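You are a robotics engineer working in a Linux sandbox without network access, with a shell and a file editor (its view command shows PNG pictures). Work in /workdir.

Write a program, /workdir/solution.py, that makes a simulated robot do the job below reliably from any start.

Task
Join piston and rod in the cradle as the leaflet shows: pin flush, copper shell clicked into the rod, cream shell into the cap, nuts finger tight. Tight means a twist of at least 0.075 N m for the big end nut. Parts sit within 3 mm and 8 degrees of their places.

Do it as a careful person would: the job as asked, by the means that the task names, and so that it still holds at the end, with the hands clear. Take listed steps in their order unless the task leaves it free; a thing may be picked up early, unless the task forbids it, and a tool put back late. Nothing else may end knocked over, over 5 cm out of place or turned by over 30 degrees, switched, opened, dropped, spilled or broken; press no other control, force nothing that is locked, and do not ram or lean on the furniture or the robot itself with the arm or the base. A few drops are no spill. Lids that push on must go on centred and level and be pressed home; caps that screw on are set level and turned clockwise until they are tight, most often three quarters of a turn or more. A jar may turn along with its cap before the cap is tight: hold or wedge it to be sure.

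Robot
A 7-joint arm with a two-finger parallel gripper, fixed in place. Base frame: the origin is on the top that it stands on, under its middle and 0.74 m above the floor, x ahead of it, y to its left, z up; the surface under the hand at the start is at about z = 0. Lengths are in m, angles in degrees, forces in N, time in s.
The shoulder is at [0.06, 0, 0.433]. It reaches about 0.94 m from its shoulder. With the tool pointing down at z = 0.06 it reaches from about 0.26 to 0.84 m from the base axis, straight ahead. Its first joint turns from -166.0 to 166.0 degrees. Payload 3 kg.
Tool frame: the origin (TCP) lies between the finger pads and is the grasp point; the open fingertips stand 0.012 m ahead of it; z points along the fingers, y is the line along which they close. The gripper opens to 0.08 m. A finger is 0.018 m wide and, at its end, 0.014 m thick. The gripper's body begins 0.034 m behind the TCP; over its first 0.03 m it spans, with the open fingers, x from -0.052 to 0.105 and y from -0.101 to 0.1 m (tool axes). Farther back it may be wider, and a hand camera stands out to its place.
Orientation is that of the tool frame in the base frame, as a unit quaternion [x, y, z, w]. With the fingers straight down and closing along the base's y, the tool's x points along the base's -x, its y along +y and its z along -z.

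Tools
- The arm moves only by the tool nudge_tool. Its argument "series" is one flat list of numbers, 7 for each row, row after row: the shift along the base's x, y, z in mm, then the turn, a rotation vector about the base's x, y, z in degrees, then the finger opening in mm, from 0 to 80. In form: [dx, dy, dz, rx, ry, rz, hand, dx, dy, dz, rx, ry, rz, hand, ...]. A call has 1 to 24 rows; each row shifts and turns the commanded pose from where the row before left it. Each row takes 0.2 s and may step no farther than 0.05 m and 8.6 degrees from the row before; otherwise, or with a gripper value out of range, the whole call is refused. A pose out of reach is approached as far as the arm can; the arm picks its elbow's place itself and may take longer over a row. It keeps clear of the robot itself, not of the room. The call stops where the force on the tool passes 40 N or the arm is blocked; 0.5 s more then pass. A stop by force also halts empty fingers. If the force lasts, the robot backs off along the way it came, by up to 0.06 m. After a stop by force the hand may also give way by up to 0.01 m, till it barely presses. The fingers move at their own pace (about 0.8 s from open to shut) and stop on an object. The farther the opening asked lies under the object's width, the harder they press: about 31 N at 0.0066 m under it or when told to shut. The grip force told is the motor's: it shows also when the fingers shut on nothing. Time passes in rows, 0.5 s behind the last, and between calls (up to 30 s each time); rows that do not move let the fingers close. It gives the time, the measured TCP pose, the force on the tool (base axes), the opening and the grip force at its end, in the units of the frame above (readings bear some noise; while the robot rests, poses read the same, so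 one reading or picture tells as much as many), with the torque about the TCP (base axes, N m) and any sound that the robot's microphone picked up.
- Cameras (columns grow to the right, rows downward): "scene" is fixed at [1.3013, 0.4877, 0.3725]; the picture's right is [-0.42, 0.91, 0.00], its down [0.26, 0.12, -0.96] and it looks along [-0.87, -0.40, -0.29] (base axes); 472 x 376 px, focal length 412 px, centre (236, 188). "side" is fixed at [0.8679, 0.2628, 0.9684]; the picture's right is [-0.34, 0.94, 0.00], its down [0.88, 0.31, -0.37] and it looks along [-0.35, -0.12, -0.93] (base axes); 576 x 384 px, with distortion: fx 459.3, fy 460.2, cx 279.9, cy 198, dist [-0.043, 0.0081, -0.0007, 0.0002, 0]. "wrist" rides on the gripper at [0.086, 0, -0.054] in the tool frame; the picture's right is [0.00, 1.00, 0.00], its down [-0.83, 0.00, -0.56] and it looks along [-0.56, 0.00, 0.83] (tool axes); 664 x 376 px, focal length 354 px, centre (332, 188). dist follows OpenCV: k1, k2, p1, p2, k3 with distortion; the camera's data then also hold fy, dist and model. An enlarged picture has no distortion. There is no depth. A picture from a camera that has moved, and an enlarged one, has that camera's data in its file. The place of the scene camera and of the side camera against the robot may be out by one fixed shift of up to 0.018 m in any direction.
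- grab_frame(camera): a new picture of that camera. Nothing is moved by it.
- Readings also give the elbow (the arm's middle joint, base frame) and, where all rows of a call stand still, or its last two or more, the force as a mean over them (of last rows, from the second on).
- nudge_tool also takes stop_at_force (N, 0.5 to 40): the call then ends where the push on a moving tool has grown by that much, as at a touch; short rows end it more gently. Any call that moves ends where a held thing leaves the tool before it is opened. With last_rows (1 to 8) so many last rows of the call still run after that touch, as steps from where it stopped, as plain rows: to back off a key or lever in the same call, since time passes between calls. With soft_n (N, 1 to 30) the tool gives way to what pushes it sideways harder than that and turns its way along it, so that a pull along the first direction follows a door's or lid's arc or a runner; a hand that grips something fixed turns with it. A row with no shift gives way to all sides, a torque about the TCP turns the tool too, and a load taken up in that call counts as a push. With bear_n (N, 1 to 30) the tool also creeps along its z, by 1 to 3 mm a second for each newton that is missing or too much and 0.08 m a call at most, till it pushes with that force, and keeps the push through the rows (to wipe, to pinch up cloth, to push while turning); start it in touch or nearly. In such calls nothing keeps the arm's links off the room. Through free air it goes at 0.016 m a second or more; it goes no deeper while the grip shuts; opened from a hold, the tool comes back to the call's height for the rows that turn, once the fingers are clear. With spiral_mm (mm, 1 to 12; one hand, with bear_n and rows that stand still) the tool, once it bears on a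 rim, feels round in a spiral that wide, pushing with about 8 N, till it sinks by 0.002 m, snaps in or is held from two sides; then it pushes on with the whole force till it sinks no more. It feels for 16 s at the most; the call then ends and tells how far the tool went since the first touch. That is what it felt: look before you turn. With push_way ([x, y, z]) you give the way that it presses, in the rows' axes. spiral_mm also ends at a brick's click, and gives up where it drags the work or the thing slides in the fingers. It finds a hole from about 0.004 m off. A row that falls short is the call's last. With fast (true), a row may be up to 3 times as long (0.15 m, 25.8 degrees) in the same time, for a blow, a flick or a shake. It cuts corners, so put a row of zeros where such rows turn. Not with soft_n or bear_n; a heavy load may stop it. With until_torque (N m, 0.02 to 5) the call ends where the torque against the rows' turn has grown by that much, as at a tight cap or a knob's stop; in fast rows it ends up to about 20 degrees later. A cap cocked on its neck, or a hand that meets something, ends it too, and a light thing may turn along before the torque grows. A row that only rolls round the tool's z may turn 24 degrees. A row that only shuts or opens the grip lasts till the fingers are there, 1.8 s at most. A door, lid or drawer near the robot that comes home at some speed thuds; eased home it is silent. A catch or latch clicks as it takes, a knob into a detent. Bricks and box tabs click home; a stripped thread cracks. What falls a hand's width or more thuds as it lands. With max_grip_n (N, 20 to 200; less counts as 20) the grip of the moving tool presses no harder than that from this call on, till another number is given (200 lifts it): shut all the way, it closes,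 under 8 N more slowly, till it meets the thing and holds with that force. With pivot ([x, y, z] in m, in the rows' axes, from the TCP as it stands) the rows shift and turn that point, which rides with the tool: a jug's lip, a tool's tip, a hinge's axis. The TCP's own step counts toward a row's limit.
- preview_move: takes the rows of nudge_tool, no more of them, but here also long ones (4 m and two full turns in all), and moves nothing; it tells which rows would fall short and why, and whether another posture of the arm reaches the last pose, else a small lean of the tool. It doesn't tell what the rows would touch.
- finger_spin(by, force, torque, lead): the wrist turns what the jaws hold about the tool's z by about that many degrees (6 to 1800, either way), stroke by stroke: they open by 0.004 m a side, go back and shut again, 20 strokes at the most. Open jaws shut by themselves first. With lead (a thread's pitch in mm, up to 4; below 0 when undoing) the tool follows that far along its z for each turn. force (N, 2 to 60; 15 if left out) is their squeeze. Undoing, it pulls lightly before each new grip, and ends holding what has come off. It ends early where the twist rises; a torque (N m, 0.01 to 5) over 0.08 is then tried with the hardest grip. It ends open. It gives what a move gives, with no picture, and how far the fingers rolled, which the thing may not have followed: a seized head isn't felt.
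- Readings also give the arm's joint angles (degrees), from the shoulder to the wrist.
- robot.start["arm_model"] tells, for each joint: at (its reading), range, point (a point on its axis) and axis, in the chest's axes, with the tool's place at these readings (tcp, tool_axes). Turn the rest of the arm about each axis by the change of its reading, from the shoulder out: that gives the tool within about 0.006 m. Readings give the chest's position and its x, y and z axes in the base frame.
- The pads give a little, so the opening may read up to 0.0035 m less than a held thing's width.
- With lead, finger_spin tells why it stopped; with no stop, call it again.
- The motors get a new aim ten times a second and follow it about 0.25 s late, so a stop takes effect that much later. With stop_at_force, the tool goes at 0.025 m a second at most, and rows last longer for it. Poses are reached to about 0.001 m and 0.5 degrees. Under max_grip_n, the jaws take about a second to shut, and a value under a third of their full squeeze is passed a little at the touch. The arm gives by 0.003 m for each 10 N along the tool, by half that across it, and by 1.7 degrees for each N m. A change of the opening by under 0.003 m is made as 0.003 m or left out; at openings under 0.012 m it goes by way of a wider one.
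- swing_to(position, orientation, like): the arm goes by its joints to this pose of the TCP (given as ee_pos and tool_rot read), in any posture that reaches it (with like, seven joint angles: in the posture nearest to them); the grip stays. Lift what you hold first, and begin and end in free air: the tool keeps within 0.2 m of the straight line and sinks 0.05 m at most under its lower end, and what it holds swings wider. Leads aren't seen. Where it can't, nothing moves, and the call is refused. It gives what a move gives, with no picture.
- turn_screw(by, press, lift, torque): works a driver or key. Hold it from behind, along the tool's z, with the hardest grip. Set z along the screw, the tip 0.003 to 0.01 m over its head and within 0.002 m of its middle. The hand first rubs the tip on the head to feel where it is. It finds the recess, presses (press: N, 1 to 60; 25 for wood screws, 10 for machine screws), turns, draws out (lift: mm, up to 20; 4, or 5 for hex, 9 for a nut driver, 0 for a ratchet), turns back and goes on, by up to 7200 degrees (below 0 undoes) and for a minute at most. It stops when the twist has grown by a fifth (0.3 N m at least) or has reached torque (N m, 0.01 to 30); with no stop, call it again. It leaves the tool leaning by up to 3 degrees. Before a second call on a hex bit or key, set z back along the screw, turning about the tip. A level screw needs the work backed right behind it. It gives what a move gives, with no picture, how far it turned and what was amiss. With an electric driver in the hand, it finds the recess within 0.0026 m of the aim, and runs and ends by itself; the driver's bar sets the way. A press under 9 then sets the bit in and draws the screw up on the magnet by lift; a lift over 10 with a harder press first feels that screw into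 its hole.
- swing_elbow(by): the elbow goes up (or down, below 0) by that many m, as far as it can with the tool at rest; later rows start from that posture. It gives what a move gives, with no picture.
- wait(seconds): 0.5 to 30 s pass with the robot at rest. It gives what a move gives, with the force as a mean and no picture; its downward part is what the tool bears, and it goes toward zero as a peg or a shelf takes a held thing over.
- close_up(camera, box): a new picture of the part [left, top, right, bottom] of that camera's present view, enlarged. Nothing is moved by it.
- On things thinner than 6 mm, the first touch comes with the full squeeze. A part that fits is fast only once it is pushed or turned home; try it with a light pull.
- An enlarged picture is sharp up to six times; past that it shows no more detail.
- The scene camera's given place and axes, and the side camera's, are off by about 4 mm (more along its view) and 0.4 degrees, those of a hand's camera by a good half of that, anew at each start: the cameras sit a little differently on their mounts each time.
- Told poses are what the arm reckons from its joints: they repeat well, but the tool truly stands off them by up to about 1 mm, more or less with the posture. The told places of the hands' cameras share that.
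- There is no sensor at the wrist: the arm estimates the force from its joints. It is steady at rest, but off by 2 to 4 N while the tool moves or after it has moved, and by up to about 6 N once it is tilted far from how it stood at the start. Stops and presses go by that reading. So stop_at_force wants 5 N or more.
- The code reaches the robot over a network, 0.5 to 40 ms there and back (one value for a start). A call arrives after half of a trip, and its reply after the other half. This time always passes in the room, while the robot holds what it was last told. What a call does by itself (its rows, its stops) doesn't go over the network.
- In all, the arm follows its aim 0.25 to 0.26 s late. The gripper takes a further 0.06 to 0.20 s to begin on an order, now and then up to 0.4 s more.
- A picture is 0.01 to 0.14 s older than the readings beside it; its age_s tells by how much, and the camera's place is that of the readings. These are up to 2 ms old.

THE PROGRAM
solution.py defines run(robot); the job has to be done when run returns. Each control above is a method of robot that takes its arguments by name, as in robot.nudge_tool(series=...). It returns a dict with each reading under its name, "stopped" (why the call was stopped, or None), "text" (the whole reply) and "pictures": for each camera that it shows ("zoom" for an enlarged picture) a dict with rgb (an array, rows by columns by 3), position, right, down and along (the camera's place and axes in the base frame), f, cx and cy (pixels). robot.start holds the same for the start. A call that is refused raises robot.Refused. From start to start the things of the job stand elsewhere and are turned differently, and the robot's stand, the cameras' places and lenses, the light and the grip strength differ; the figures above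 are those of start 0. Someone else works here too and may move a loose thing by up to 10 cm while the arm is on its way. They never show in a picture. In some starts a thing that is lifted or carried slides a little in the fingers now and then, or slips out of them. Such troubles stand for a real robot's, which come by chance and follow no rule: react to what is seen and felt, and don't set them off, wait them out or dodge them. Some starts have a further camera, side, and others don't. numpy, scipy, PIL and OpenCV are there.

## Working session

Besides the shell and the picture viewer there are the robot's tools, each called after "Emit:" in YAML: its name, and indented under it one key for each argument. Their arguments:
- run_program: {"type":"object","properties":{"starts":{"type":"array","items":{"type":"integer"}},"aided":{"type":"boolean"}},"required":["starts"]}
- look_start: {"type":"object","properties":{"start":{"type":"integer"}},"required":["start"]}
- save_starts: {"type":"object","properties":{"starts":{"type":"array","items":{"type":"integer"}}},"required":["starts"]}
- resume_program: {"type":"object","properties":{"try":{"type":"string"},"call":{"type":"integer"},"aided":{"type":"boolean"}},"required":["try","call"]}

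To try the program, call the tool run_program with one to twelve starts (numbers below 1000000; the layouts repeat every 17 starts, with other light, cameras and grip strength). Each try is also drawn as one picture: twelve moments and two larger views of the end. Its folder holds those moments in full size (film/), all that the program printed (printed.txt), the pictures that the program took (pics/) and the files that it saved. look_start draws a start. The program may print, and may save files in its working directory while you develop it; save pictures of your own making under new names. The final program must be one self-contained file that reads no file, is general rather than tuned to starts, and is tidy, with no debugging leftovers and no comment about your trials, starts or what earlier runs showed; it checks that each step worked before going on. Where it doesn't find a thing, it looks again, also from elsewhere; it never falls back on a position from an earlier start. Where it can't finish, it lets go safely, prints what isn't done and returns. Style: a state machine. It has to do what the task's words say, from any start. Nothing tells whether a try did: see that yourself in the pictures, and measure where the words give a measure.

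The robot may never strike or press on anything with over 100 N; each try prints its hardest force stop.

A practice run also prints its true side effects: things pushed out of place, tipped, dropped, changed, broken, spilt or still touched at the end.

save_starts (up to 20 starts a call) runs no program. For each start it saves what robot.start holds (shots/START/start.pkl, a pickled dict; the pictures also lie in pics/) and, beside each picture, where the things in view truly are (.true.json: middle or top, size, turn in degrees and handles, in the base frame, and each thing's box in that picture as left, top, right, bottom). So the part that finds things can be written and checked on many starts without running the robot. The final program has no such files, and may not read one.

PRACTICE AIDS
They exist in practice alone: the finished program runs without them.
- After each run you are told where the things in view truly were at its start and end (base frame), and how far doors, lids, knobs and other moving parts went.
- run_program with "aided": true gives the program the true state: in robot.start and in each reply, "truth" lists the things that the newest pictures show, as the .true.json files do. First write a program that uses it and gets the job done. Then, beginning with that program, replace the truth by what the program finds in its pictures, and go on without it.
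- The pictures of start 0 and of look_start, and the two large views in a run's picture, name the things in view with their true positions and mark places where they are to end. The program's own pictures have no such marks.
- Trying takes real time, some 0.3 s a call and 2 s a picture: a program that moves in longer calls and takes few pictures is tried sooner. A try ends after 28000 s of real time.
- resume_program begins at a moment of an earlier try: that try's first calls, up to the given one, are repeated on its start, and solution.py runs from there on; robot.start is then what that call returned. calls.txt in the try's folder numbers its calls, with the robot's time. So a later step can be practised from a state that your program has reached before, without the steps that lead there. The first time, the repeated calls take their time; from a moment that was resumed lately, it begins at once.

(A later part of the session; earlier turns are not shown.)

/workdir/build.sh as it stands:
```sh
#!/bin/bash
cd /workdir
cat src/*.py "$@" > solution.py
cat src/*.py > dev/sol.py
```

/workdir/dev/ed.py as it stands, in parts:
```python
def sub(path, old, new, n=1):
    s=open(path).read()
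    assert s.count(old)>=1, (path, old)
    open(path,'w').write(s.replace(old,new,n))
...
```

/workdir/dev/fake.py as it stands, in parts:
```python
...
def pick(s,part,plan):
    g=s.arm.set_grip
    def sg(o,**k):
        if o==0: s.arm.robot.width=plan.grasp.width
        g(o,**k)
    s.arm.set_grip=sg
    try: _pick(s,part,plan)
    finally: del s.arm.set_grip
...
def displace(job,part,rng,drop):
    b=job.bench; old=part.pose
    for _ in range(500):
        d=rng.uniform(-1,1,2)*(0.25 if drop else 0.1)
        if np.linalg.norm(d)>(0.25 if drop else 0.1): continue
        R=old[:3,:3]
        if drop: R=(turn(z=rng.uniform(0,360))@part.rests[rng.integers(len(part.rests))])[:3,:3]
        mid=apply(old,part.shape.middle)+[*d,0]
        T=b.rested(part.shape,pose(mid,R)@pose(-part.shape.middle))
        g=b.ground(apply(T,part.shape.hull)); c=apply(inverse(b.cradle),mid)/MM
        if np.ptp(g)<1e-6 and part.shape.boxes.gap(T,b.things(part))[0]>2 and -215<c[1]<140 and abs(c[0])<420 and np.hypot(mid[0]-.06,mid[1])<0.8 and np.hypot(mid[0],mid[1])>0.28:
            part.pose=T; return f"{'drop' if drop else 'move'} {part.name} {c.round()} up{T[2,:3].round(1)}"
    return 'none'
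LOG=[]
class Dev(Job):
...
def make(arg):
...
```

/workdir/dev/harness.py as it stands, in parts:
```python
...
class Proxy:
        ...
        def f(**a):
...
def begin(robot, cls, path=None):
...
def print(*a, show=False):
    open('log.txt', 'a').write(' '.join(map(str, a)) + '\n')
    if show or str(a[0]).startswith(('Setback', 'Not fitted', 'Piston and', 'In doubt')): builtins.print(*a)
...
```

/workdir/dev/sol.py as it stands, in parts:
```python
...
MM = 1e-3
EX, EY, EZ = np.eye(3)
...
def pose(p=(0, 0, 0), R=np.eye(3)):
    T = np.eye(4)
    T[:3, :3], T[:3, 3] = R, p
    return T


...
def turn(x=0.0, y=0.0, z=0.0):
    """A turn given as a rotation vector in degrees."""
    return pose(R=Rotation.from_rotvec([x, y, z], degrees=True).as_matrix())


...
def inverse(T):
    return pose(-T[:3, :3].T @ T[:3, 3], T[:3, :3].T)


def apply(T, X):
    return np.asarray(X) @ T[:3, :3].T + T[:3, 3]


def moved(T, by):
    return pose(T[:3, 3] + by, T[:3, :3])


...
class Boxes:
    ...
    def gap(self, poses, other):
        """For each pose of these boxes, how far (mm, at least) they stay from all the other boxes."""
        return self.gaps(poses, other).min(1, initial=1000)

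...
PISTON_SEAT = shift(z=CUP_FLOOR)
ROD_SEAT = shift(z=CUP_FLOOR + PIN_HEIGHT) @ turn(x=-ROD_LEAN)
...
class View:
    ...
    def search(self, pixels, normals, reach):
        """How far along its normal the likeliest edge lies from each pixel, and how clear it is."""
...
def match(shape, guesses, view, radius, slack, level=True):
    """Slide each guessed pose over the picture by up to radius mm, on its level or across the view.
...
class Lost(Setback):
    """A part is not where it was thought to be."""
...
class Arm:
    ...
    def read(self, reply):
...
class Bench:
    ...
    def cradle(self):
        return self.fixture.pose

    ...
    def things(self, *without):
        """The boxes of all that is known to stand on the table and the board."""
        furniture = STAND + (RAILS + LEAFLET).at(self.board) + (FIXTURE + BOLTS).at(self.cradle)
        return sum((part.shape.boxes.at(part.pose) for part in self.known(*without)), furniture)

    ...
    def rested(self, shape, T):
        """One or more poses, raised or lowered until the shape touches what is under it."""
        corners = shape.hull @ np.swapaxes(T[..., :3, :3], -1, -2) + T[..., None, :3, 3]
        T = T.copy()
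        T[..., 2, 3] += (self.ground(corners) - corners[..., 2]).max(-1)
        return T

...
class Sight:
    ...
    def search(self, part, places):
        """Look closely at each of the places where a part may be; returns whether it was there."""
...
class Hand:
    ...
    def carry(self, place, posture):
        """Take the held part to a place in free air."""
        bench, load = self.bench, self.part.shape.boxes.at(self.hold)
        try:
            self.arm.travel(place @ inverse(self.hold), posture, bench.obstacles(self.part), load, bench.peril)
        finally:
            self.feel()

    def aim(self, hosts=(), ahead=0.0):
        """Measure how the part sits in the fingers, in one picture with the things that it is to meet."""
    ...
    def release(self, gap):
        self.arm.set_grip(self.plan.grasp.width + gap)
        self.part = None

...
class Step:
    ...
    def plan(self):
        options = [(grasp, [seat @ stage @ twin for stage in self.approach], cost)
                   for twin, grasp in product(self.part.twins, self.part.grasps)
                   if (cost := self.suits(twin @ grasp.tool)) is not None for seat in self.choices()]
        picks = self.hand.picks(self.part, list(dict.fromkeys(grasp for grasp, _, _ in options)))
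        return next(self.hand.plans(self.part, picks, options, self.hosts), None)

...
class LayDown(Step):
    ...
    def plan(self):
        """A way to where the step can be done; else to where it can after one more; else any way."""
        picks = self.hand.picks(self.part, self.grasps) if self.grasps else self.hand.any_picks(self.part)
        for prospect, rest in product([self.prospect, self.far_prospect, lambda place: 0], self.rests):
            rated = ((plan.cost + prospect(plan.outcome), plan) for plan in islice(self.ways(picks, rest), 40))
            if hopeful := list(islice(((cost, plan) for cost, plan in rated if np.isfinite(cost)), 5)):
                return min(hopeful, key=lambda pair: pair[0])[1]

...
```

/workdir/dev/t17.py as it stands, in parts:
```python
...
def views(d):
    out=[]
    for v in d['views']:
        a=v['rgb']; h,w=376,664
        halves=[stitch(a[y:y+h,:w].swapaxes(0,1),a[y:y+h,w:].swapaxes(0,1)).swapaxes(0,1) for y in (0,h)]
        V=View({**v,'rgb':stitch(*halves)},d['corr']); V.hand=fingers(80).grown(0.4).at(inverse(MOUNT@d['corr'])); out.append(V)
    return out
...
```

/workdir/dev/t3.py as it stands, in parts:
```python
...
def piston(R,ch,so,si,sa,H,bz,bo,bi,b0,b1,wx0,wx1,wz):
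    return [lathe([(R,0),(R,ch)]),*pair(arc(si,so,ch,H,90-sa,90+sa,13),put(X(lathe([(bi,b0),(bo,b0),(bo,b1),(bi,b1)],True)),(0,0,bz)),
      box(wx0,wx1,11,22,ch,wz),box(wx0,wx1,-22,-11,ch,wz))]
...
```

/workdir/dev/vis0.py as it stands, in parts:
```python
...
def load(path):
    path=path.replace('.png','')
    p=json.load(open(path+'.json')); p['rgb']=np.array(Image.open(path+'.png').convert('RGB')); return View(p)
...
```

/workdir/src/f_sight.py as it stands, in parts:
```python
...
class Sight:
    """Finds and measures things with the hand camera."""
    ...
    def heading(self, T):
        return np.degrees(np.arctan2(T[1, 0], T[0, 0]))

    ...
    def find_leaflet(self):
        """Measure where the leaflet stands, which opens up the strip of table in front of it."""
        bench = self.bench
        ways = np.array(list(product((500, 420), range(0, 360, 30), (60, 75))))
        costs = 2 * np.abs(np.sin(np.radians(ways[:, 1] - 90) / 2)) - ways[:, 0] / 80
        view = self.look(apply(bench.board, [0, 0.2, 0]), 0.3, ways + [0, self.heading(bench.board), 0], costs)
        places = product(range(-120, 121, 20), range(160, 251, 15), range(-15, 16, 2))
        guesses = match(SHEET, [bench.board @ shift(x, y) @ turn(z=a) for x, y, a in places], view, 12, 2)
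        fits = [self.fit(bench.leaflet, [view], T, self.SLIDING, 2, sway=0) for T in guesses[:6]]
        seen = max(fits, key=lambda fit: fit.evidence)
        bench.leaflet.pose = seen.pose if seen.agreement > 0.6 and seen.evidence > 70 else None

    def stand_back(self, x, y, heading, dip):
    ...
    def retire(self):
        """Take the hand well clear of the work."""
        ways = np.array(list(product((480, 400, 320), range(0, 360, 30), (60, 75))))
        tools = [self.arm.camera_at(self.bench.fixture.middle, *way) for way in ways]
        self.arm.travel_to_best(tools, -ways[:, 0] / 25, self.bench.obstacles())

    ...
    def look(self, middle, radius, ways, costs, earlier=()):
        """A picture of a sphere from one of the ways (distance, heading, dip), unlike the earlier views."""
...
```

```bash
cd /workdir/dev && python - <<'EOF'
from ed import *
sub('../src/f_sight.py','''        bench.leaflet.pose = seen.pose if seen.agreement > 0.6 and seen.evidence > 70 else None
''','''        if seen.agreement > 0.6 and seen.evidence > 70:
            bench.leaflet.pose = seen.pose
''')
sub('harness.py','''    return f
Sight.fit = fit
''','''    if part is self.bench.leaflet:
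        T = inverse(self.bench.board) @ f.pose
        print('  leaflet fit', views[0].n, f'{f.agreement:.2f}/{f.evidence:.0f}', (apply(T, [0, .0965, 0]) / MM)[:2].round(), round(self.heading(T), 1))
    return f
Sight.fit = fit
''')
open('r_behind.py','w').write('''
# practice: let parts go on purpose behind the board and recover
MAX_SETBACKS = 30
class Behind(Dev):
    PATIENCE = 14
    def fetch(self):
        task, b, hand = self.task, self.bench, self.hand; key = ('drops', task.part.name); part = task.part
        seed = int(b.board[1, 3] * 1e4) % 1000
        chosen = np.random.default_rng(seed).choice(['copper shell', 'cream shell', 'cap', 'first nut', 'second nut', 'pin', 'piston', 'rod'], 3, replace=False, p=np.array([3, 3, 2, 2, 2, 1, 1, 1]) / 15)
        if isinstance(task, LayDown) or self.rounds[key] or part.name not in chosen: return super().fetch()
        self.rounds[key] += 1
        self.sight.find_leaflet()
        hand.pick(part, self.plan)
        rng = np.random.default_rng([seed, self.arm.robot.n])
        for _ in range(300):
            spot = apply(b.board, np.array([rng.uniform(-230, 230), rng.uniform(150, 215), 0]) * MM)
            place = moved(b.rested(part.shape, pose(spot, (turn(z=rng.uniform(0, 360)) @ part.pose)[:3, :3]) @ pose(-part.shape.middle)), EZ * 0.04)
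            if part.shape.boxes.gap(place, b.things(part))[0] < 8: continue
            cost, q = hand.costs([[place @ inverse(hand.hold)]], [min(self.plan.grasp.width + 20, 80)], [], [part])
            if cost[0] < 4: break
        else:
            hand.carry(self.plan.path[0], self.plan.place_posture); hand.aim(); return self.fit
        hand.carry(place, q[0])
        print('dropping', part.name, (apply(inverse(b.board), part.middle) / MM).round(), 'call', self.arm.robot.n, show=True)
        hand.release(20); self.sight.retire(); b.leaflet.pose = None
        raise Lost(part, 'was let go for practice')
def run(robot):
    try: begin(robot, Behind).run()
    except Exception: print(traceback.format_exc(), show=True)
''')
EOF
cd /workdir && ./build.sh && awk 'length>120' solution.py && cd dev && cat > t_lf.py <<'EOF'
from fake import *
import sol
for i in range(17):
    job=make(str(i)); b=job.bench
    b.piston.pose=b.cradle@PISTON_SEAT; b.rod.pose=b.cradle@ROD_SEAT; b.pin.pose=None
    ways = np.array(list(product((500, 420), range(0, 360, 30), (60, 75))))
    costs = 2 * np.abs(np.sin(np.radians(ways[:, 1] - 90) / 2)) - ways[:, 0] / 80
    t=time.time()
    v=job.sight.look(apply(b.board, [0, 0.2, 0]), 0.3, ways + [0, job.sight.heading(b.board), 0], costs)
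    T=inverse(b.board)@v.pose
    print(i,(T[:3,3]/MM).round(),T[:3,2].round(2),np.degrees(job.arm.q).round(),f'{time.time()-t:.1f}s')
EOF
python t_lf.py
```

```text
0 [ -0. -50. 433.] [ 0.    0.5  -0.87] [  29.  -19.   -0.  148.   -5.   49. -102.] 0.2s
1 [ -0. -50. 433.] [-0.    0.5  -0.87] [ 56. -11.  -0. 140.  -5.  52. -75.] 0.2s
2 [  0. -50. 433.] [-0.    0.5  -0.87] [ 37. -12.  -0. 142.  -5.  50. -94.] 0.2s
3 [  0. -50. 433.] [-0.    0.5  -0.87] [  72.  -10.   -0.  140.   -5.   49. -105.] 0.3s
4 [ -0. -50. 433.] [-0.    0.5  -0.87] [ 44. -13.  -0. 142.  -6.  50. -88.] 0.2s
5 [ -0. -50. 433.] [ 0.    0.5  -0.87] [  7. -25.  -0. 153.  -5.  52. -79.] 0.2s
6 [  0. -50. 433.] [-0.    0.5  -0.87] [ 44. -13.  -0. 142.  -6.  51. -88.] 0.2s
7 [  0. -50. 433.] [-0.    0.5  -0.87] [ 44. -13.  -0. 142.  -6.  51. -88.] 0.2s
8 [ -0.  71. 483.] [ 0.    0.26 -0.97] [ 62. -11.   0. 135. -21.  63. -63.] 0.4s
9 [  0. -50. 433.] [-0.    0.5  -0.87] [ 36. -21.   0. 150.  -5.  50. -95.] 0.2s
10 [ -0. -50. 433.] [ 0.    0.5  -0.87] [ 68.  -6.  -0. 135.  -5.  53. -64.] 0.3s
11 [ -0.  71. 483.] [ 0.    0.26 -0.97] [  6. -26.  -0. 150. -22.  60. -72.] 0.2s
12 [  0. -50. 433.] [ 0.    0.5  -0.87] [ 44. -13.  -0. 142.  -6.  51. -88.] 0.2s
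13 [  0. -50. 433.] [-0.    0.5  -0.87] [  61.   -4.    0.  133.   -5.   49. -116.] 0.3s
14 [  0. -50. 433.] [-0.    0.5  -0.87] [ 50. -12.  -0. 142.  -5.  51. -81.] 0.3s
15 [  0. -50. 433.] [ 0.    0.5  -0.87] [ 64. -17.  -0. 146.  -5.  52. -68.] 0.2s
16 [ -0. -50. 433.] [ 0.    0.5  -0.87] [ 51. -21.  -0. 150.  -5.  51. -81.] 0.3s
```

```bash
cd /workdir && ./build.sh dev/harness.py dev/r_behind.py && python -c "import solution"
```

```text
(no output)
```

Emit:
run_program:
  starts: [2,4,5,7,9,11,13,14]

```text
start 2: the program ran to its end; ended at 2310 s after 1760 calls; force stops 0; side effects: wr cap on the floor; wr lower on the floor; picture: runs/051_start2/film.png
truly, at the start (base frame, m): slipper piston middle [0.314, 0.18, 0.036], turned 161.0 degrees; forged rod middle [0.379, 0.033, 0.022], turned -54.0 degrees; bright piston pin middle [0.604, 0.414, 0.02], turned -42.0 degrees; big end cap middle [0.546, 0.16, 0.027], turned 88.0 degrees; copper rod shell middle [0.525, 0.401, 0.023], turned -59.0 degrees; cream cap shell middle [0.625, 0.208, 0.023], turned -143.0 degrees; big end nut middle [0.633, 0.543, 0.007], turned 97.0 degrees; big end nut middle [0.601, 0.311, 0.019], turned -44.0 degrees; piston cradle middle [0.449, 0.244, 0.089], turned 45.0 degrees; piston job board middle [0.463, 0.23, 0.012], turned 45.0 degrees; piston leaflet middle [0.179, 0.432, 0.133], turned 38.0 degrees
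truly, at the end (base frame, m): slipper piston middle [0.449, 0.244, 0.07], turned -134.0 degrees; forged rod middle [0.443, 0.249, 0.132], turned -135.0 degrees; bright piston pin middle [0.448, 0.243, 0.071], turned -44.0 degrees; big end cap middle [0.724, -0.092, -0.73], turned -11.0 degrees; copper rod shell middle [0.44, 0.252, 0.164], turned -135.0 degrees; cream cap shell middle [0.727, -0.089, -0.73], turned -45.0 degrees; big end nut middle [0.633, 0.543, 0.007], turned 97.0 degrees; big end nut middle [0.601, 0.311, 0.019], turned -44.0 degrees; piston cradle middle [0.449, 0.244, 0.089], turned 45.0 degrees
dropping pin [-101.  201.   48.] call 244
Setback: the pin was let go for practice.
dropping copper shell [111. 160.  51.] call 380
Setback: the copper shell was let go for practice.
Setback: the copper shell has slipped out of the fingers.
Setback: the copper shell has slipped out of the fingers.
Setback: the fingers did not get the copper shell.
Setback: the copper shell has slipped out of the fingers.
Setback: the copper shell has slipped out of the fingers.
Setback: the cap has slipped out of the fingers.
Setback: the cap is nowhere to be seen.
Setback: the cap is not in its place.
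Setback: the cap is nowhere to be seen.
Setback: the cap is not in its place.
Setback: the cap is nowhere to be seen.
Not fitted: cap, first nut, second nut.

start 4: the program ran to its end; ended at 1778 s after 1059 calls; force stops 0; side effects: none; picture: runs/051_start4/film.png
truly, at the start (base frame, m): slipper piston middle [0.262, 0.134, 0.036], turned 45.0 degrees; forged rod middle [0.344, 0.068, 0.022], turned -52.0 degrees; bright piston pin middle [0.569, 0.449, 0.02], turned -42.0 degrees; big end cap middle [0.445, 0.419, 0.027], turned -160.0 degrees; copper rod shell middle [0.591, 0.276, 0.023], turned -63.0 degrees; cream cap shell middle [0.465, 0.108, 0.023], turned 58.0 degrees; big end nut middle [0.57, 0.155, 0.007], turned 156.0 degrees; big end nut middle [0.515, 0.418, 0.019], turned -18.0 degrees; piston cradle middle [0.414, 0.279, 0.089], turned 45.0 degrees; piston job board middle [0.428, 0.265, 0.012], turned 45.0 degrees
truly, at the end (base frame, m): slipper piston middle [0.414, 0.279, 0.069], turned 44.0 degrees; forged rod middle [0.408, 0.284, 0.132], turned -136.0 degrees; bright piston pin middle [0.413, 0.279, 0.071], turned 134.0 degrees; big end cap middle [0.403, 0.29, 0.19], turned 44.0 degrees; copper rod shell middle [0.405, 0.287, 0.164], turned 44.0 degrees; cream cap shell middle [0.403, 0.29, 0.186], turned -136.0 degrees; big end nut middle [0.422, 0.269, 0.205], turned 118.0 degrees; big end nut middle [0.382, 0.312, 0.198], turned -61.0 degrees; piston cradle middle [0.413, 0.279, 0.089], turned 45.0 degrees
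Setback: the pin has slipped out of the fingers.
dropping copper shell [198. 151.  51.] call 327
Setback: the copper shell was let go for practice.
dropping cream shell [160. 152.  51.] call 494
Setback: the cream shell was let go for practice.
dropping cap [218. 163.  50.] call 691
Setback: the cap was let go for practice.
Setback: the cap has slipped out of the fingers.
Piston and rod are joined.

start 5: the program ran to its end; ended at 2050 s after 1263 calls; force stops 0; side effects: none; picture: runs/051_start5/film.png
truly, at the start (base frame, m): slipper piston middle [0.283, 0.06, 0.036], turned 4.0 degrees; forged rod middle [0.241, -0.095, 0.022], turned -99.0 degrees; bright piston pin middle [0.67, 0.015, 0.02], turned -88.0 degrees; big end cap middle [0.511, -0.122, 0.027], turned -46.0 degrees; copper rod shell middle [0.324, -0.187, 0.01], turned -85.0 degrees; cream cap shell middle [0.591, -0.175, 0.017], turned -153.0 degrees; big end nut middle [0.781, 0.124, 0.007], turned 92.0 degrees; big end nut middle [0.455, -0.196, 0.007], turned -152.0 degrees; piston cradle middle [0.44, 0.005, 0.089], turned 0.0 degrees; piston job board middle [0.44, -0.015, 0.012], turned 0.0 degrees; piston leaflet middle [0.347, 0.318, 0.133], turned -7.0 degrees
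truly, at the end (base frame, m): slipper piston middle [0.44, 0.004, 0.069], turned -1.0 degrees; forged rod middle [0.44, 0.012, 0.132], turned 179.0 degrees; bright piston pin middle [0.44, 0.004, 0.071], turned 89.0 degrees; big end cap middle [0.44, 0.02, 0.19], turned -1.0 degrees; copper rod shell middle [0.44, 0.016, 0.164], turned -2.0 degrees; cream cap shell middle [0.44, 0.02, 0.186], turned 178.0 degrees; big end nut middle [0.441, 0.05, 0.198], turned 71.0 degrees; big end nut middle [0.439, -0.008, 0.205], turned -108.0 degrees; piston cradle middle [0.44, 0.005, 0.089], turned 0.0 degrees
dropping cap [-129.  151.   62.] call 530
Setback: the cap was let go for practice.
dropping first nut [-97. 159.  46.] call 863
Setback: the first nut was let go for practice.
dropping second nut [114. 170.  46.] call 1144
Setback: the second nut was let go for practice.
Piston and rod are joined.

start 7: the program ran to its end; ended at 1996 s after 1193 calls; force stops 0; side effects: none; picture: runs/051_start7/film.png
truly, at the start (base frame, m): slipper piston middle [0.273, 0.211, 0.036], turned -168.0 degrees; forged rod middle [0.344, 0.068, 0.022], turned -52.0 degrees; bright piston pin middle [0.569, 0.449, 0.02], turned -41.0 degrees; big end cap middle [0.496, 0.183, 0.027], turned 169.0 degrees; copper rod shell middle [0.506, 0.374, 0.023], turned 141.0 degrees; cream cap shell middle [0.443, 0.435, 0.023], turned 18.0 degrees; big end nut middle [0.755, 0.339, 0.007], turned 176.0 degrees; big end nut middle [0.523, 0.1, 0.007], turned 127.0 degrees; piston leaflet middle [0.241, 0.549, 0.133], turned 52.0 degrees; piston cradle middle [0.414, 0.279, 0.089], turned 45.0 degrees; piston job board middle [0.428, 0.265, 0.012], turned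 45.0 degrees
truly, at the end (base frame, m): slipper piston middle [0.414, 0.279, 0.069], turned 44.0 degrees; forged rod middle [0.408, 0.284, 0.132], turned -136.0 degrees; bright piston pin middle [0.414, 0.279, 0.071], turned 134.0 degrees; big end cap middle [0.403, 0.29, 0.19], turned 43.0 degrees; copper rod shell middle [0.406, 0.287, 0.164], turned -137.0 degrees; cream cap shell middle [0.403, 0.29, 0.186], turned 43.0 degrees; big end nut middle [0.422, 0.27, 0.205], turned 116.0 degrees; big end nut middle [0.382, 0.312, 0.198], turned 119.0 degrees; piston cradle middle [0.414, 0.28, 0.089], turned 45.0 degrees
truly, parts that move: crane pump handle turns from 0 (shut) to 40 (open) degrees: -0 at the start, -0 to -0 on the way, -0 at the end
Setback: the piston is not where it seemed to be.
dropping copper shell [153. 155.  51.] call 424
Setback: the copper shell was let go for practice.
dropping cream shell [190. 169.  51.] call 603
Setback: the cream shell was let go for practice.
dropping cap [144. 163.  62.] call 855
Setback: the cap was let go for practice.
Piston and rod are joined.

start 9: the program ran to its end; ended at 2473 s after 1529 calls; force stops 0; side effects: none; picture: runs/051_start9/film.png
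truly, at the start (base frame, m): slipper piston middle [0.505, 0.039, 0.032], turned -63.0 degrees; forged rod middle [0.344, -0.002, 0.022], turned -72.0 degrees; bright piston pin middle [0.569, 0.379, 0.02], turned -43.0 degrees; big end cap middle [0.568, 0.129, 0.027], turned 79.0 degrees; copper rod shell middle [0.636, 0.167, 0.012], turned 38.0 degrees; cream cap shell middle [0.506, 0.303, 0.023], turned -33.0 degrees; big end nut middle [0.539, 0.188, 0.019], turned -108.0 degrees; big end nut middle [0.454, 0.325, 0.019], turned 96.0 degrees; piston cradle middle [0.414, 0.209, 0.089], turned 45.0 degrees; piston job board middle [0.428, 0.195, 0.012], turned 45.0 degrees
truly, at the end (base frame, m): slipper piston middle [0.414, 0.208, 0.069], turned 45.0 degrees; forged rod middle [0.408, 0.214, 0.132], turned -136.0 degrees; bright piston pin middle [0.414, 0.208, 0.071], turned 135.0 degrees; big end cap middle [0.403, 0.22, 0.19], turned -136.0 degrees; copper rod shell middle [0.405, 0.217, 0.164], turned 44.0 degrees; cream cap shell middle [0.403, 0.219, 0.186], turned -135.0 degrees; big end nut middle [0.422, 0.199, 0.205], turned -3.0 degrees; big end nut middle [0.382, 0.241, 0.198], turned 117.0 degrees; piston cradle middle [0.414, 0.209, 0.089], turned 45.0 degrees
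Setback: the copper shell is not where it seemed to be.
Setback: the copper shell has slipped out of the fingers.
Setback: the fingers did not get the copper shell.
Setback: the fingers did not get the copper shell.
Setback: the copper shell has slipped out of the fingers.
Setback: the cream shell has slipped out of the fingers.
Setback: the cap has slipped out of the fingers.
Setback: the cap has slipped out of the fingers.
Setback: the cap has slipped out of the fingers.
dropping second nut [  5. 214.  47.] call 1376
Setback: the second nut was let go for practice.
Piston and rod are joined.

start 11: the program ran to its end; ended at 1648 s after 933 calls; force stops 0; side effects: none; picture: runs/051_start11/film.png
truly, at the start (base frame, m): slipper piston middle [0.23, -0.14, 0.036], turned 0.0 degrees; forged rod middle [0.241, -0.245, 0.022], turned -98.0 degrees; bright piston pin middle [0.67, -0.135, 0.02], turned -87.0 degrees; big end cap middle [0.581, -0.101, 0.027], turned -57.0 degrees; copper rod shell middle [0.598, -0.176, 0.023], turned 74.0 degrees; cream cap shell middle [0.622, -0.354, 0.011], turned 136.0 degrees; big end nut middle [0.507, -0.283, 0.019], turned 94.0 degrees; big end nut middle [0.453, -0.336, 0.007], turned 57.0 degrees; piston leaflet middle [0.446, 0.127, 0.133], turned -5.0 degrees; crane pump handle middle [0.88, 0.382, 0.374], turned to -0.0 degrees (shut 0.0, open 40.0)
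truly, at the end (base frame, m): slipper piston middle [0.44, -0.146, 0.069], turned -1.0 degrees; forged rod middle [0.44, -0.138, 0.132], turned 179.0 degrees; bright piston pin middle [0.44, -0.146, 0.071], turned -91.0 degrees; big end cap middle [0.44, -0.13, 0.19], turned -1.0 degrees; copper rod shell middle [0.44, -0.134, 0.164], turned 179.0 degrees; cream cap shell middle [0.44, -0.13, 0.186], turned 179.0 degrees; big end nut middle [0.44, -0.158, 0.205], turned 74.0 degrees; big end nut middle [0.441, -0.1, 0.197], turned 14.0 degrees; piston cradle middle [0.44, -0.145, 0.089], turned 0.0 degrees
truly, parts that move: crane pump handle turns from 0 (shut) to 40 (open) degrees: -0 at the start, -0 to -0 on the way, -0 at the end
Setback: the arm finds no way to its goal.
Setback: the cream shell has slipped out of the fingers.
Setback: the cap has slipped out of the fingers.
dropping first nut [-28. 165.  47.] call 664
Setback: the first nut was let go for practice.
Piston and rod are joined.

start 13: the program ran to its end; ended at 1852 s after 1406 calls; force stops 0; side effects: wr cap on the floor; wr lower on the floor; picture: runs/051_start13/film.png
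truly, at the start (base frame, m): slipper piston middle [0.34, 0.23, 0.036], turned 90.0 degrees; forged rod middle [0.445, 0.241, 0.022], turned -12.0 degrees; bright piston pin middle [0.335, 0.67, 0.02], turned 3.0 degrees; big end cap middle [0.508, 0.571, 0.027], turned 15.0 degrees; copper rod shell middle [0.36, 0.33, 0.023], turned -92.0 degrees; cream cap shell middle [0.391, 0.575, 0.023], turned -4.0 degrees; big end nut middle [0.466, 0.361, 0.019], turned -14.0 degrees; big end nut middle [0.534, 0.47, 0.007], turned 176.0 degrees
truly, at the end (base frame, m): slipper piston middle [0.345, 0.44, 0.07], turned 90.0 degrees; forged rod middle [0.338, 0.439, 0.132], turned 90.0 degrees; bright piston pin middle [0.345, 0.439, 0.071], turned 0.0 degrees; big end cap middle [0.655, 0.524, -0.73], turned -50.0 degrees; copper rod shell middle [0.333, 0.439, 0.164], turned 90.0 degrees; cream cap shell middle [0.597, 0.552, -0.729], turned -164.0 degrees; big end nut middle [0.466, 0.361, 0.019], turned -14.0 degrees; big end nut middle [0.534, 0.47, 0.007], turned 176.0 degrees; piston cradle middle [0.345, 0.44, 0.089], turned 90.0 degrees
Setback: the rod has slipped out of the fingers.
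dropping pin [-145.  155.   60.] call 326
Setback: the pin was let go for practice.
Setback: the pin is not where it seemed to be.
Setback: the cream shell has slipped out of the fingers.
Setback: the cap has slipped out of the fingers.
Setback: the cap is nowhere to be seen.
Setback: the cap is not in its place.
Setback: the cap is nowhere to be seen.
Setback: the cap is not in its place.
Setback: the cap is nowhere to be seen.
Not fitted: cap, first nut, second nut.

start 14: the program ran to its end; ended at 1789 s after 1081 calls; force stops 0; side effects: none; picture: runs/051_start14/film.png
truly, at the start (base frame, m): slipper piston middle [0.277, 0.241, 0.036], turned 45.0 degrees; forged rod middle [0.309, 0.104, 0.022], turned -52.0 degrees; bright piston pin middle [0.534, 0.485, 0.02], turned -42.0 degrees; big end cap middle [0.686, 0.507, 0.015], turned -167.0 degrees; copper rod shell middle [0.457, 0.125, 0.011], turned 102.0 degrees; cream cap shell middle [0.41, 0.176, 0.023], turned -178.0 degrees; big end nut middle [0.538, 0.21, 0.007], turned 69.0 degrees; big end nut middle [0.616, 0.265, 0.007], turned -103.0 degrees
truly, at the end (base frame, m): slipper piston middle [0.379, 0.314, 0.069], turned 44.0 degrees; forged rod middle [0.373, 0.32, 0.132], turned -136.0 degrees; bright piston pin middle [0.378, 0.314, 0.071], turned 134.0 degrees; big end cap middle [0.367, 0.326, 0.19], turned -136.0 degrees; copper rod shell middle [0.37, 0.323, 0.164], turned -136.0 degrees; cream cap shell middle [0.368, 0.325, 0.186], turned -136.0 degrees; big end nut middle [0.387, 0.305, 0.205], turned 58.0 degrees; big end nut middle [0.346, 0.347, 0.198], turned -179.0 degrees; piston cradle middle [0.378, 0.315, 0.089], turned 45.0 degrees
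dropping rod [ 45. 154.  62.] call 200
Setback: the rod was let go for practice.
dropping copper shell [189. 171.  50.] call 454
Setback: the copper shell was let go for practice.
dropping first nut [129. 196.  47.] call 775
Setback: the first nut was let go for practice.
Setback: the second nut is not where it seemed to be.
Piston and rod are joined.
```

```bash
cd /workdir && for s in 2 13; do echo "=== $s"; n=$(grep -n "cap has slipped" runs/051_start$s/log.txt | head -1 | cut -d: -f1); sed -n "$((n-12)),$((n+6))p" runs/051_start$s/log.txt | cut -c1-330; done; grep -h "leaflet fit" runs/051_*/log.txt | awk '{k=$3; split($4,a,"/"); if(!(k in b)||a[2]>e[k]){b[k]=$0;e[k]=a[2]}} END{for(k in b)print b[k]}' | sort -k5 | head -60
```

```text
=== 2
push cap 0.85 0.2
  track cap [1213, 1216] 0.79/271 moved [ 0.3   0.02 -0.12] [0.08 0.66 0.04] sway [0.17 0.11 0.07]
  track cap [1213, 1216] 0.80/275 moved [ 0.01  0.   -0.  ] [-0.01  0.05  0.02] sway [0.17 0.11 0.08]
  measure cap [1213, 1216] 0.81/281 [-179.42 -130.55   21.83] up [1. 0. 0.] moved [ 0.8   0.03 -0.19]
== saved 1216 t 1700.1 real 2027 cpu 424
  track rod [1218, 1221] 0.66/204 moved [-0.04  0.05 -0.05] [ 0.01 -0.04  0.07] sway [-0.16 -0.07  0.08]
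  track cap [1223, 1225] 0.80/279 moved [0.02 0.01 0.02] [-0.   -0.    0.01] sway [-0.1   0.18  0.04]
  track cap [1223, 1225] 0.80/280 moved [0. 0. 0.] [0. 0. 0.] sway [-0.1   0.18  0.04]
  measure cap [1223, 1225] 0.78/265 [-179.44 -130.52   22.14] up [1. 0. 0.] moved [-0.03  0.    0.3 ]
plan FitCap cap cost 2.3 w74.8 skew (0, 0, 0) tilt -18 > 72 [ 80.  53. -43. 146. 130.  21. -50.] [ 39.  46.  -0.  86.  -9. 119.   0.]
  track cap [1229] 0.76/112 moved [-0.14 -0.05 -0.38] [0.09 0.   0.04] sway [-0.  0.  0.]
 #1237 swing_to   [478.9  28.8 143.9] F [1.4, 2.4, -0.3] T [-0.31, 0.11, -0.1] o20.6/0.1 [67, 34, -43, 146, 84, 8, -22] the held thing left the tool; the commanded pose is now the measured one ['heard: thud, thud', 'stopped: the held thing left the tool; the commanded pose is now the measured one']
Setback: the cap has slipped out of the fingers.
  cradle fit 1244 0.95/224 [0.33 0.16]
  cradle fit 1244 0.95/224 [0.33 0.16]
== saved 1244 t 1755.1 real 2097 cpu 443
  leaflet fit 1246 0.75/104 [-52. 326.] -6.8
  leaflet fit 1246 0.76/106 [-53. 326.] -6.8
  leaflet fit 1246 0.59/61 [-70. 328.] -6.8
=== 13
  track cap [783, 786] 0.77/200 moved [-0.  0. -0.] [ 0.  0. -0.] sway [0.24 0.21 0.1 ]
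  measure cap [783, 786] 0.78/200 [ 130.65 -163.18   27.05] up [-0. -0. -1.] moved [ 0.11 -0.07  0.24]
  track cream shell [788, 791] 0.94/518 moved [0.07 0.02 0.15] [ 0.21 -0.25  1.31] sway [ 0.18  0.5  -0.24]
inspect cream shell [ 0.02 -0.02  0.15] [ 0.21 -0.25  1.31]
== saved 791 t 1105.1 real 1328 cpu 242
  track rod [794, 798] 0.73/242 moved [ 0.13  0.   -0.19] [-0.07 -0.07  0.3 ] sway [-0.03 -0.25  0.19]
  track cap [801, 804] 0.84/315 moved [ 0.01  0.   -0.04] [-0.03 -0.03 -0.  ] sway [-0.24 -0.22 -0.15]
  track cap [801, 804] 0.84/316 moved [-0.  0. -0.] [-0. -0. -0.] sway [-0.24 -0.22 -0.15]
  measure cap [801, 804] 0.84/314 [ 130.58 -163.23   27.17] up [-0.  0. -1.] moved [ 0.05 -0.07  0.13]
plan LayDown cap cost 3.4 w74.8 skew (0, 0, 0) tilt 4 > 4 [51. 64. -0. 71.  3. 49. 35.] [ 64.  35. -20. 137.  51.  19.  -3.]
  track cap [807] 0.80/146 moved [-0.25  0.12 -0.1 ] [-0.05 -0.25 -0.09] sway [-0. -0. -0.]
 #812 nudge_tool [ 1.   -0.1  -0.03 -0.    0.    0.  ] g0  [508.  572.3  79.3] F [0.4, 1.2, -1.2] T [-0.03, -0.03, -0.06] o55.3/0.1  stopped in row 1: the held thing left the tool; the commanded pose is now the measured one 
Setback: the cap has slipped out of the fingers.
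 #813 nudge_tool [0. 0. 0. 0. 0. 0.] g61  [508.1 572.3  79.3] F [0.5, 1.2, -1.3] T [-0.01, -0.03, -0.04] o60.9/0.1   ['heard: pop, thud']
  cradle fit 817 0.96/235 [0.2  0.06]
  cradle fit 817 0.96/235 [0.2  0.06]
== saved 817 t 1155.1 real 1392 cpu 258
  leaflet fit 819 0.76/109 [ 23. 259.] -1.0
  leaflet fit 819 0.59/62 [ 23. 263.] -2.6
  leaflet fit 628 0.74/90 [ -1. 275.] -4.6
  leaflet fit 235 0.73/115 [ -4. 256.] 1.4
  leaflet fit 335 0.70/105 [ -4. 256.] 1.5
  leaflet fit 454 0.78/107 [ -4. 257.] 1.5
  leaflet fit 718 0.76/104 [ -5. 261.] 2.6
  leaflet fit 766 0.72/105 [ -6. 262.] 3.0
  leaflet fit 253 0.67/81 [ 10. 274.] -4.6
  leaflet fit 531 0.68/88 [ 10. 274.] -4.6
  leaflet fit 367 0.63/84 [ 11. 274.] -4.6
  leaflet fit 348 0.69/101 [ 13. 260.] -0.9
  leaflet fit 289 0.75/120 [ 22. 259.] -0.7
  leaflet fit 172 0.76/123 [ 23. 259.] -0.7
  leaflet fit 689 0.76/123 [ 23. 259.] -1.0
  leaflet fit 819 0.76/109 [ 23. 259.] -1.0
  leaflet fit 412 0.71/91 [ 23. 260.] -1.0
  leaflet fit 160 0.82/126 [ 68. 319.] -9.4
  leaflet fit 222 0.88/132 [ 68. 319.] -9.4
  leaflet fit 752 0.95/142 [ 69. 365.] -2.9
  leaflet fit 438 0.85/118 [ 70. 365.] -2.9
  leaflet fit 461 0.83/114 [ 70. 365.] -2.9
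  leaflet fit 936 0.86/117 [ 72. 363.] -2.9
  leaflet fit 782 0.86/115 [ 73. 363.] -3.0
  leaflet fit 111 0.83/122 [ 74. 314.] 6.8
  leaflet fit 405 0.80/125 [ 74. 315.] 6.8
  leaflet fit 876 0.76/113 [ 74. 316.] 7.1
  leaflet fit 610 0.72/92 [ 75. 314.] 6.9
  leaflet fit 830 0.82/129 [ 76. 315.] 6.8
  leaflet fit 445 0.81/122 [ 76. 316.] 7.0
  leaflet fit 583 0.83/126 [ 78. 315.] 6.8
  leaflet fit 1356 0.65/77 [ 96. 302.] -14.6
  leaflet fit 307 0.78/116 [-12. 256.] 1.4
  leaflet fit 665 0.78/107 [-13. 257.] 1.7
  leaflet fit 550 0.69/103 [-14. 256.] 1.6
  leaflet fit 812 0.73/104 [-51. 325.] -6.8
  leaflet fit 969 0.71/99 [-51. 326.] -6.8
  leaflet fit 207 0.76/106 [-52. 325.] -6.8
  leaflet fit 687 0.73/103 [-52. 325.] -6.8
  leaflet fit 545 0.74/106 [-52. 326.] -6.8
  leaflet fit 1246 0.76/106 [-53. 326.] -6.8
  leaflet fit 268 0.76/101 [-53. 326.] -6.8
  leaflet fit 364 0.82/104 [-53. 326.] -6.8
  leaflet fit 401 0.77/99 [-53. 326.] -6.8
  leaflet fit 833 0.70/87 [-88. 314.] -6.9
  leaflet fit 1151 0.72/86 [-89. 314.] -6.8
  leaflet fit 891 0.73/88 [-89. 314.] -6.8
  leaflet fit 1108 0.68/81 [-89. 314.] -6.9
  leaflet fit 497 0.68/82 [-89. 314.] -6.9
  leaflet fit 584 0.76/107 [-89. 315.] -6.8
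  leaflet fit 781 0.70/96 [104. 300.] -14.6
  leaflet fit 283 0.66/91 [105. 300.] -14.6
  leaflet fit 1131 0.72/94 [105. 301.] -14.6
  leaflet fit 1114 0.69/86 [106. 300.] -14.6
  leaflet fit 386 0.72/102 [106. 300.] -14.6
  leaflet fit 603 0.64/80 [106. 300.] -14.6
  leaflet fit 957 0.70/89 [106. 300.] -14.6
  leaflet fit 755 0.66/79 [107. 300.] -14.6
  leaflet fit 1384 0.80/105 [108. 299.] -14.6
  leaflet fit 1032 0.66/80 [111. 299.] -14.6
```

```bash
cd /workdir/dev && cat > t_slips.py <<'EOF'
import glob, re, pickle, os, numpy as np, sys
from sol import *
rows=[]
for f in sorted(glob.glob('/workdir/runs/0[345][0-9]_*/log.txt')):
    d=os.path.dirname(f); name=d.split('/')[-1]
    sts=glob.glob(d+'/state_*.pkl')
    if not sts: continue
    C=pickle.load(open(sts[0],'rb'))['cradle']
    L=open(f).read().splitlines()
    for i,l in enumerate(L):
        m=re.match(r'Setback: the (.*) has slipped out',l)
        if not m: continue
        prev=[x for x in L[max(0,i-3):i] if x.startswith(' #')]
        if not prev: continue
        mm=re.search(r'\[([-\d\. e]+)\] F',prev[-1]); p=np.array(mm.group(1).split(),float)*MM
        nxt=[]
        for x in L[i+1:]:
            if x.startswith('plan'): break
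            nxt.append(x)
        gone=any('nowhere' in x for x in nxt) and not any(x.startswith('  measure '+m.group(1)) for x in nxt[-12:])
        land=[re.search(r'\[([-\d\. ]+)\] up',x).group(1) for x in nxt if x.startswith('  measure '+m.group(1))]
        c=apply(inverse(C),p)/MM
        ld=np.array(land[0].split(),float) if land else None
        rows.append((c[1],name,m.group(1),c.round(),prev[-1].split()[1],'GONE' if gone else '', None if ld is None else ld.round(), None if ld is None else round(np.linalg.norm((ld-c)[:2]))))
print(len(rows))
for r in sorted(rows,key=lambda r:r[0]):
    if r[0]<-100 or r[5]: print(*r[1:])
for part in sorted({r[2] for r in rows}):
    d=np.array([(r[3][2],r[7]) for r in rows if r[2]==part and r[7] is not None])
    print(part,sum(r[2]==part for r in rows),'low',np.sort(d[d[:,0]<100,1]).astype(int),'high',np.sort(d[d[:,0]>=100,1]).astype(int))
EOF
cd /workdir && ./build.sh && cd dev && python t_slips.py
```

```text
107
040_start616 cream shell [  83. -230.  175.] swing_to  [ 145. -202.   10.] 68
031_start513 second nut [  -8. -207.  104.] swing_to GONE None None
049_start9 piston [ -62. -189.   78.] nudge_tool  [ -55. -185.   33.] 8
036_start615 first nut [ -49. -176.  127.] swing_to  [  35. -197.    7.] 86
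050_start9 rod [-143. -175.   83.] swing_to  [-159. -183.   17.] 19
051_start2 cap [-132. -173.  144.] swing_to GONE None None
050_start9 rod [-151. -172.   68.] swing_to  [-155. -183.   19.] 13
039_start625 cap [ 134. -165.   80.] nudge_tool  [ 133. -162.   27.] 3
051_start13 cap [ 132. -163.   80.] nudge_tool GONE None None
040_start616 cream shell [ 134. -161.  238.] swing_to GONE None None
039_start625 pin [-201. -160.   68.] nudge_tool  [-204. -143.   20.] 17
039_start624 copper shell [ -34. -156.   85.] swing_to  [ -34. -158.   23.] 1
037_start616 cream shell [ 112. -156.  155.] swing_to GONE None None
039_start513 cap [-161. -153.   75.] swing_to  [-163. -150.   27.] 4
031_start510 cap [-126. -151.   87.] swing_to  [ -79. -131.   27.] 51
031_start515 cream shell [ 179. -150.   90.] swing_to  [ 174. -182.   16.] 32
050_start4 cream shell [  31. -148.   83.] swing_to  [  36. -120.   22.] 29
039_start616 cap [ -48. -148.  118.] swing_to  [-74. -91.  31.] 62
030_start424 cap [ 107. -145.  124.] swing_to  [ 151. -145.   22.] 44
049_start3 cap [-172. -142.   73.] nudge_tool  [-180. -130.   28.] 14
051_start9 cap [  79. -140.   97.] swing_to  [ 124. -207.   16.] 81
051_start9 cap [ 153. -139.   76.] swing_to  [ 136. -123.   22.] 23
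050_start9 copper shell [ 179. -137.   89.] swing_to  [ 163. -183.   11.] 49
050_start13 pin [-192. -137.   78.] swing_to  [-178. -118.   20.] 23
049_start6 rod [-149. -136.   67.] swing_to  [-147. -137.   22.] 2
048_start11 pin [ 185. -136.   68.] nudge_tool  [ 167. -116.   20.] 27
039_start625 cream shell [-132. -135.   67.] swing_to  [-132. -136.   22.] 1
030_start415 cream shell [  -5. -134.   83.] swing_to GONE None None
040_start616 cream shell [-176. -134.   68.] nudge_tool  [-179. -135.   23.] 3
050_start13 copper shell [-221. -133.   68.] nudge_tool  [-221. -133.   23.] 1
040_start715 rod [-173. -133.   94.] swing_to  [-174. -131.   22.] 2
040_start715 cream shell [ 199. -132.   68.] nudge_tool  [ 199. -132.   23.] 0
050_start4 cream shell [-174. -131.  102.] swing_to  [-190. -124.   22.] 17
049_start6 piston [  48. -130.   82.] nudge_tool  [  56. -119.   41.] 14
044_start4 copper shell [ 190. -128.  124.] swing_to  [ 190. -117.   23.] 11
047_start0 rod [-181. -124.   86.] swing_to  [-182. -121.   22.] 3
048_start0 cap [-203. -120.  182.] swing_to  [-225. -200.   15.] 84
049_start6 piston [  96. -119.  103.] swing_to  [ 118. -120.   36.] 22
050_start4 cap [ 186. -117.   76.] nudge_tool  [ 180. -110.   28.] 10
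041_start714 rod [-177. -113.   84.] swing_to  [-177. -111.   22.] 2
051_start13 cream shell [-154. -108.   69.] swing_to  [-154. -109.   23.] 1
050_start13 copper shell [-153. -107.   67.] swing_to  [-146. -106.   23.] 7
051_start11 cream shell [ 189. -106.  107.] swing_to  [ 193. -116.   23.] 12
048_start11 pin [ 168. -106.  121.] swing_to  [ 169. -110.   20.] 5
050_start6 copper shell [ 162. -105.  154.] swing_to  [163. -94.  23.] 11
051_start2 copper shell [-224. -103.   81.] swing_to  [-243. -131.   22.] 33
030_start408 rod [-198. -101.   69.] nudge_tool  [-195. -101.   22.] 2
050_start6 rod [-196. -101.   68.] nudge_tool  [-198. -101.   22.] 2
030_start408 rod [-194. -101.   69.] nudge_tool  [-194. -100.   22.] 0
049_start6 rod [-197. -101.   67.] nudge_tool  [-196. -100.   22.] 1
050_start4 cap [ 187. -100.   98.] swing_to  [113. -62.  22.] 83
047_start11 cap [196. -62.  87.] swing_to GONE [199. -64.  22.] 4
031_start515 copper shell [ -1.  17. 212.] swing_to GONE None None
cap 23 low [ 1  3  3  4  4  7 10 14 17 23 32 51 81 83] high [ 14  18  24  44  62  84 144]
copper shell 22 low [ 0  1  1  7 10 13 18 18 23 33 49] high [  1   5  11  11  12  14  29  39 112 187]
cream shell 18 low [ 0  1  1  3  9 22 29 32 64 95] high [12 17 20 63 68]
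first nut 5 low [ 4 10] high [ 56  86 138]
pin 13 low [  5   8  17  18  18  23  27  33  33  64 144] high [ 5 75]
piston 8 low [ 4  8 14] high [ 2  5 14 22 93]
rod 14 low [ 0  0  1  2  2  2  2  2  3  3 13 19] high [ 7 11]
second nut 4 low [24] high [  6 134]
```

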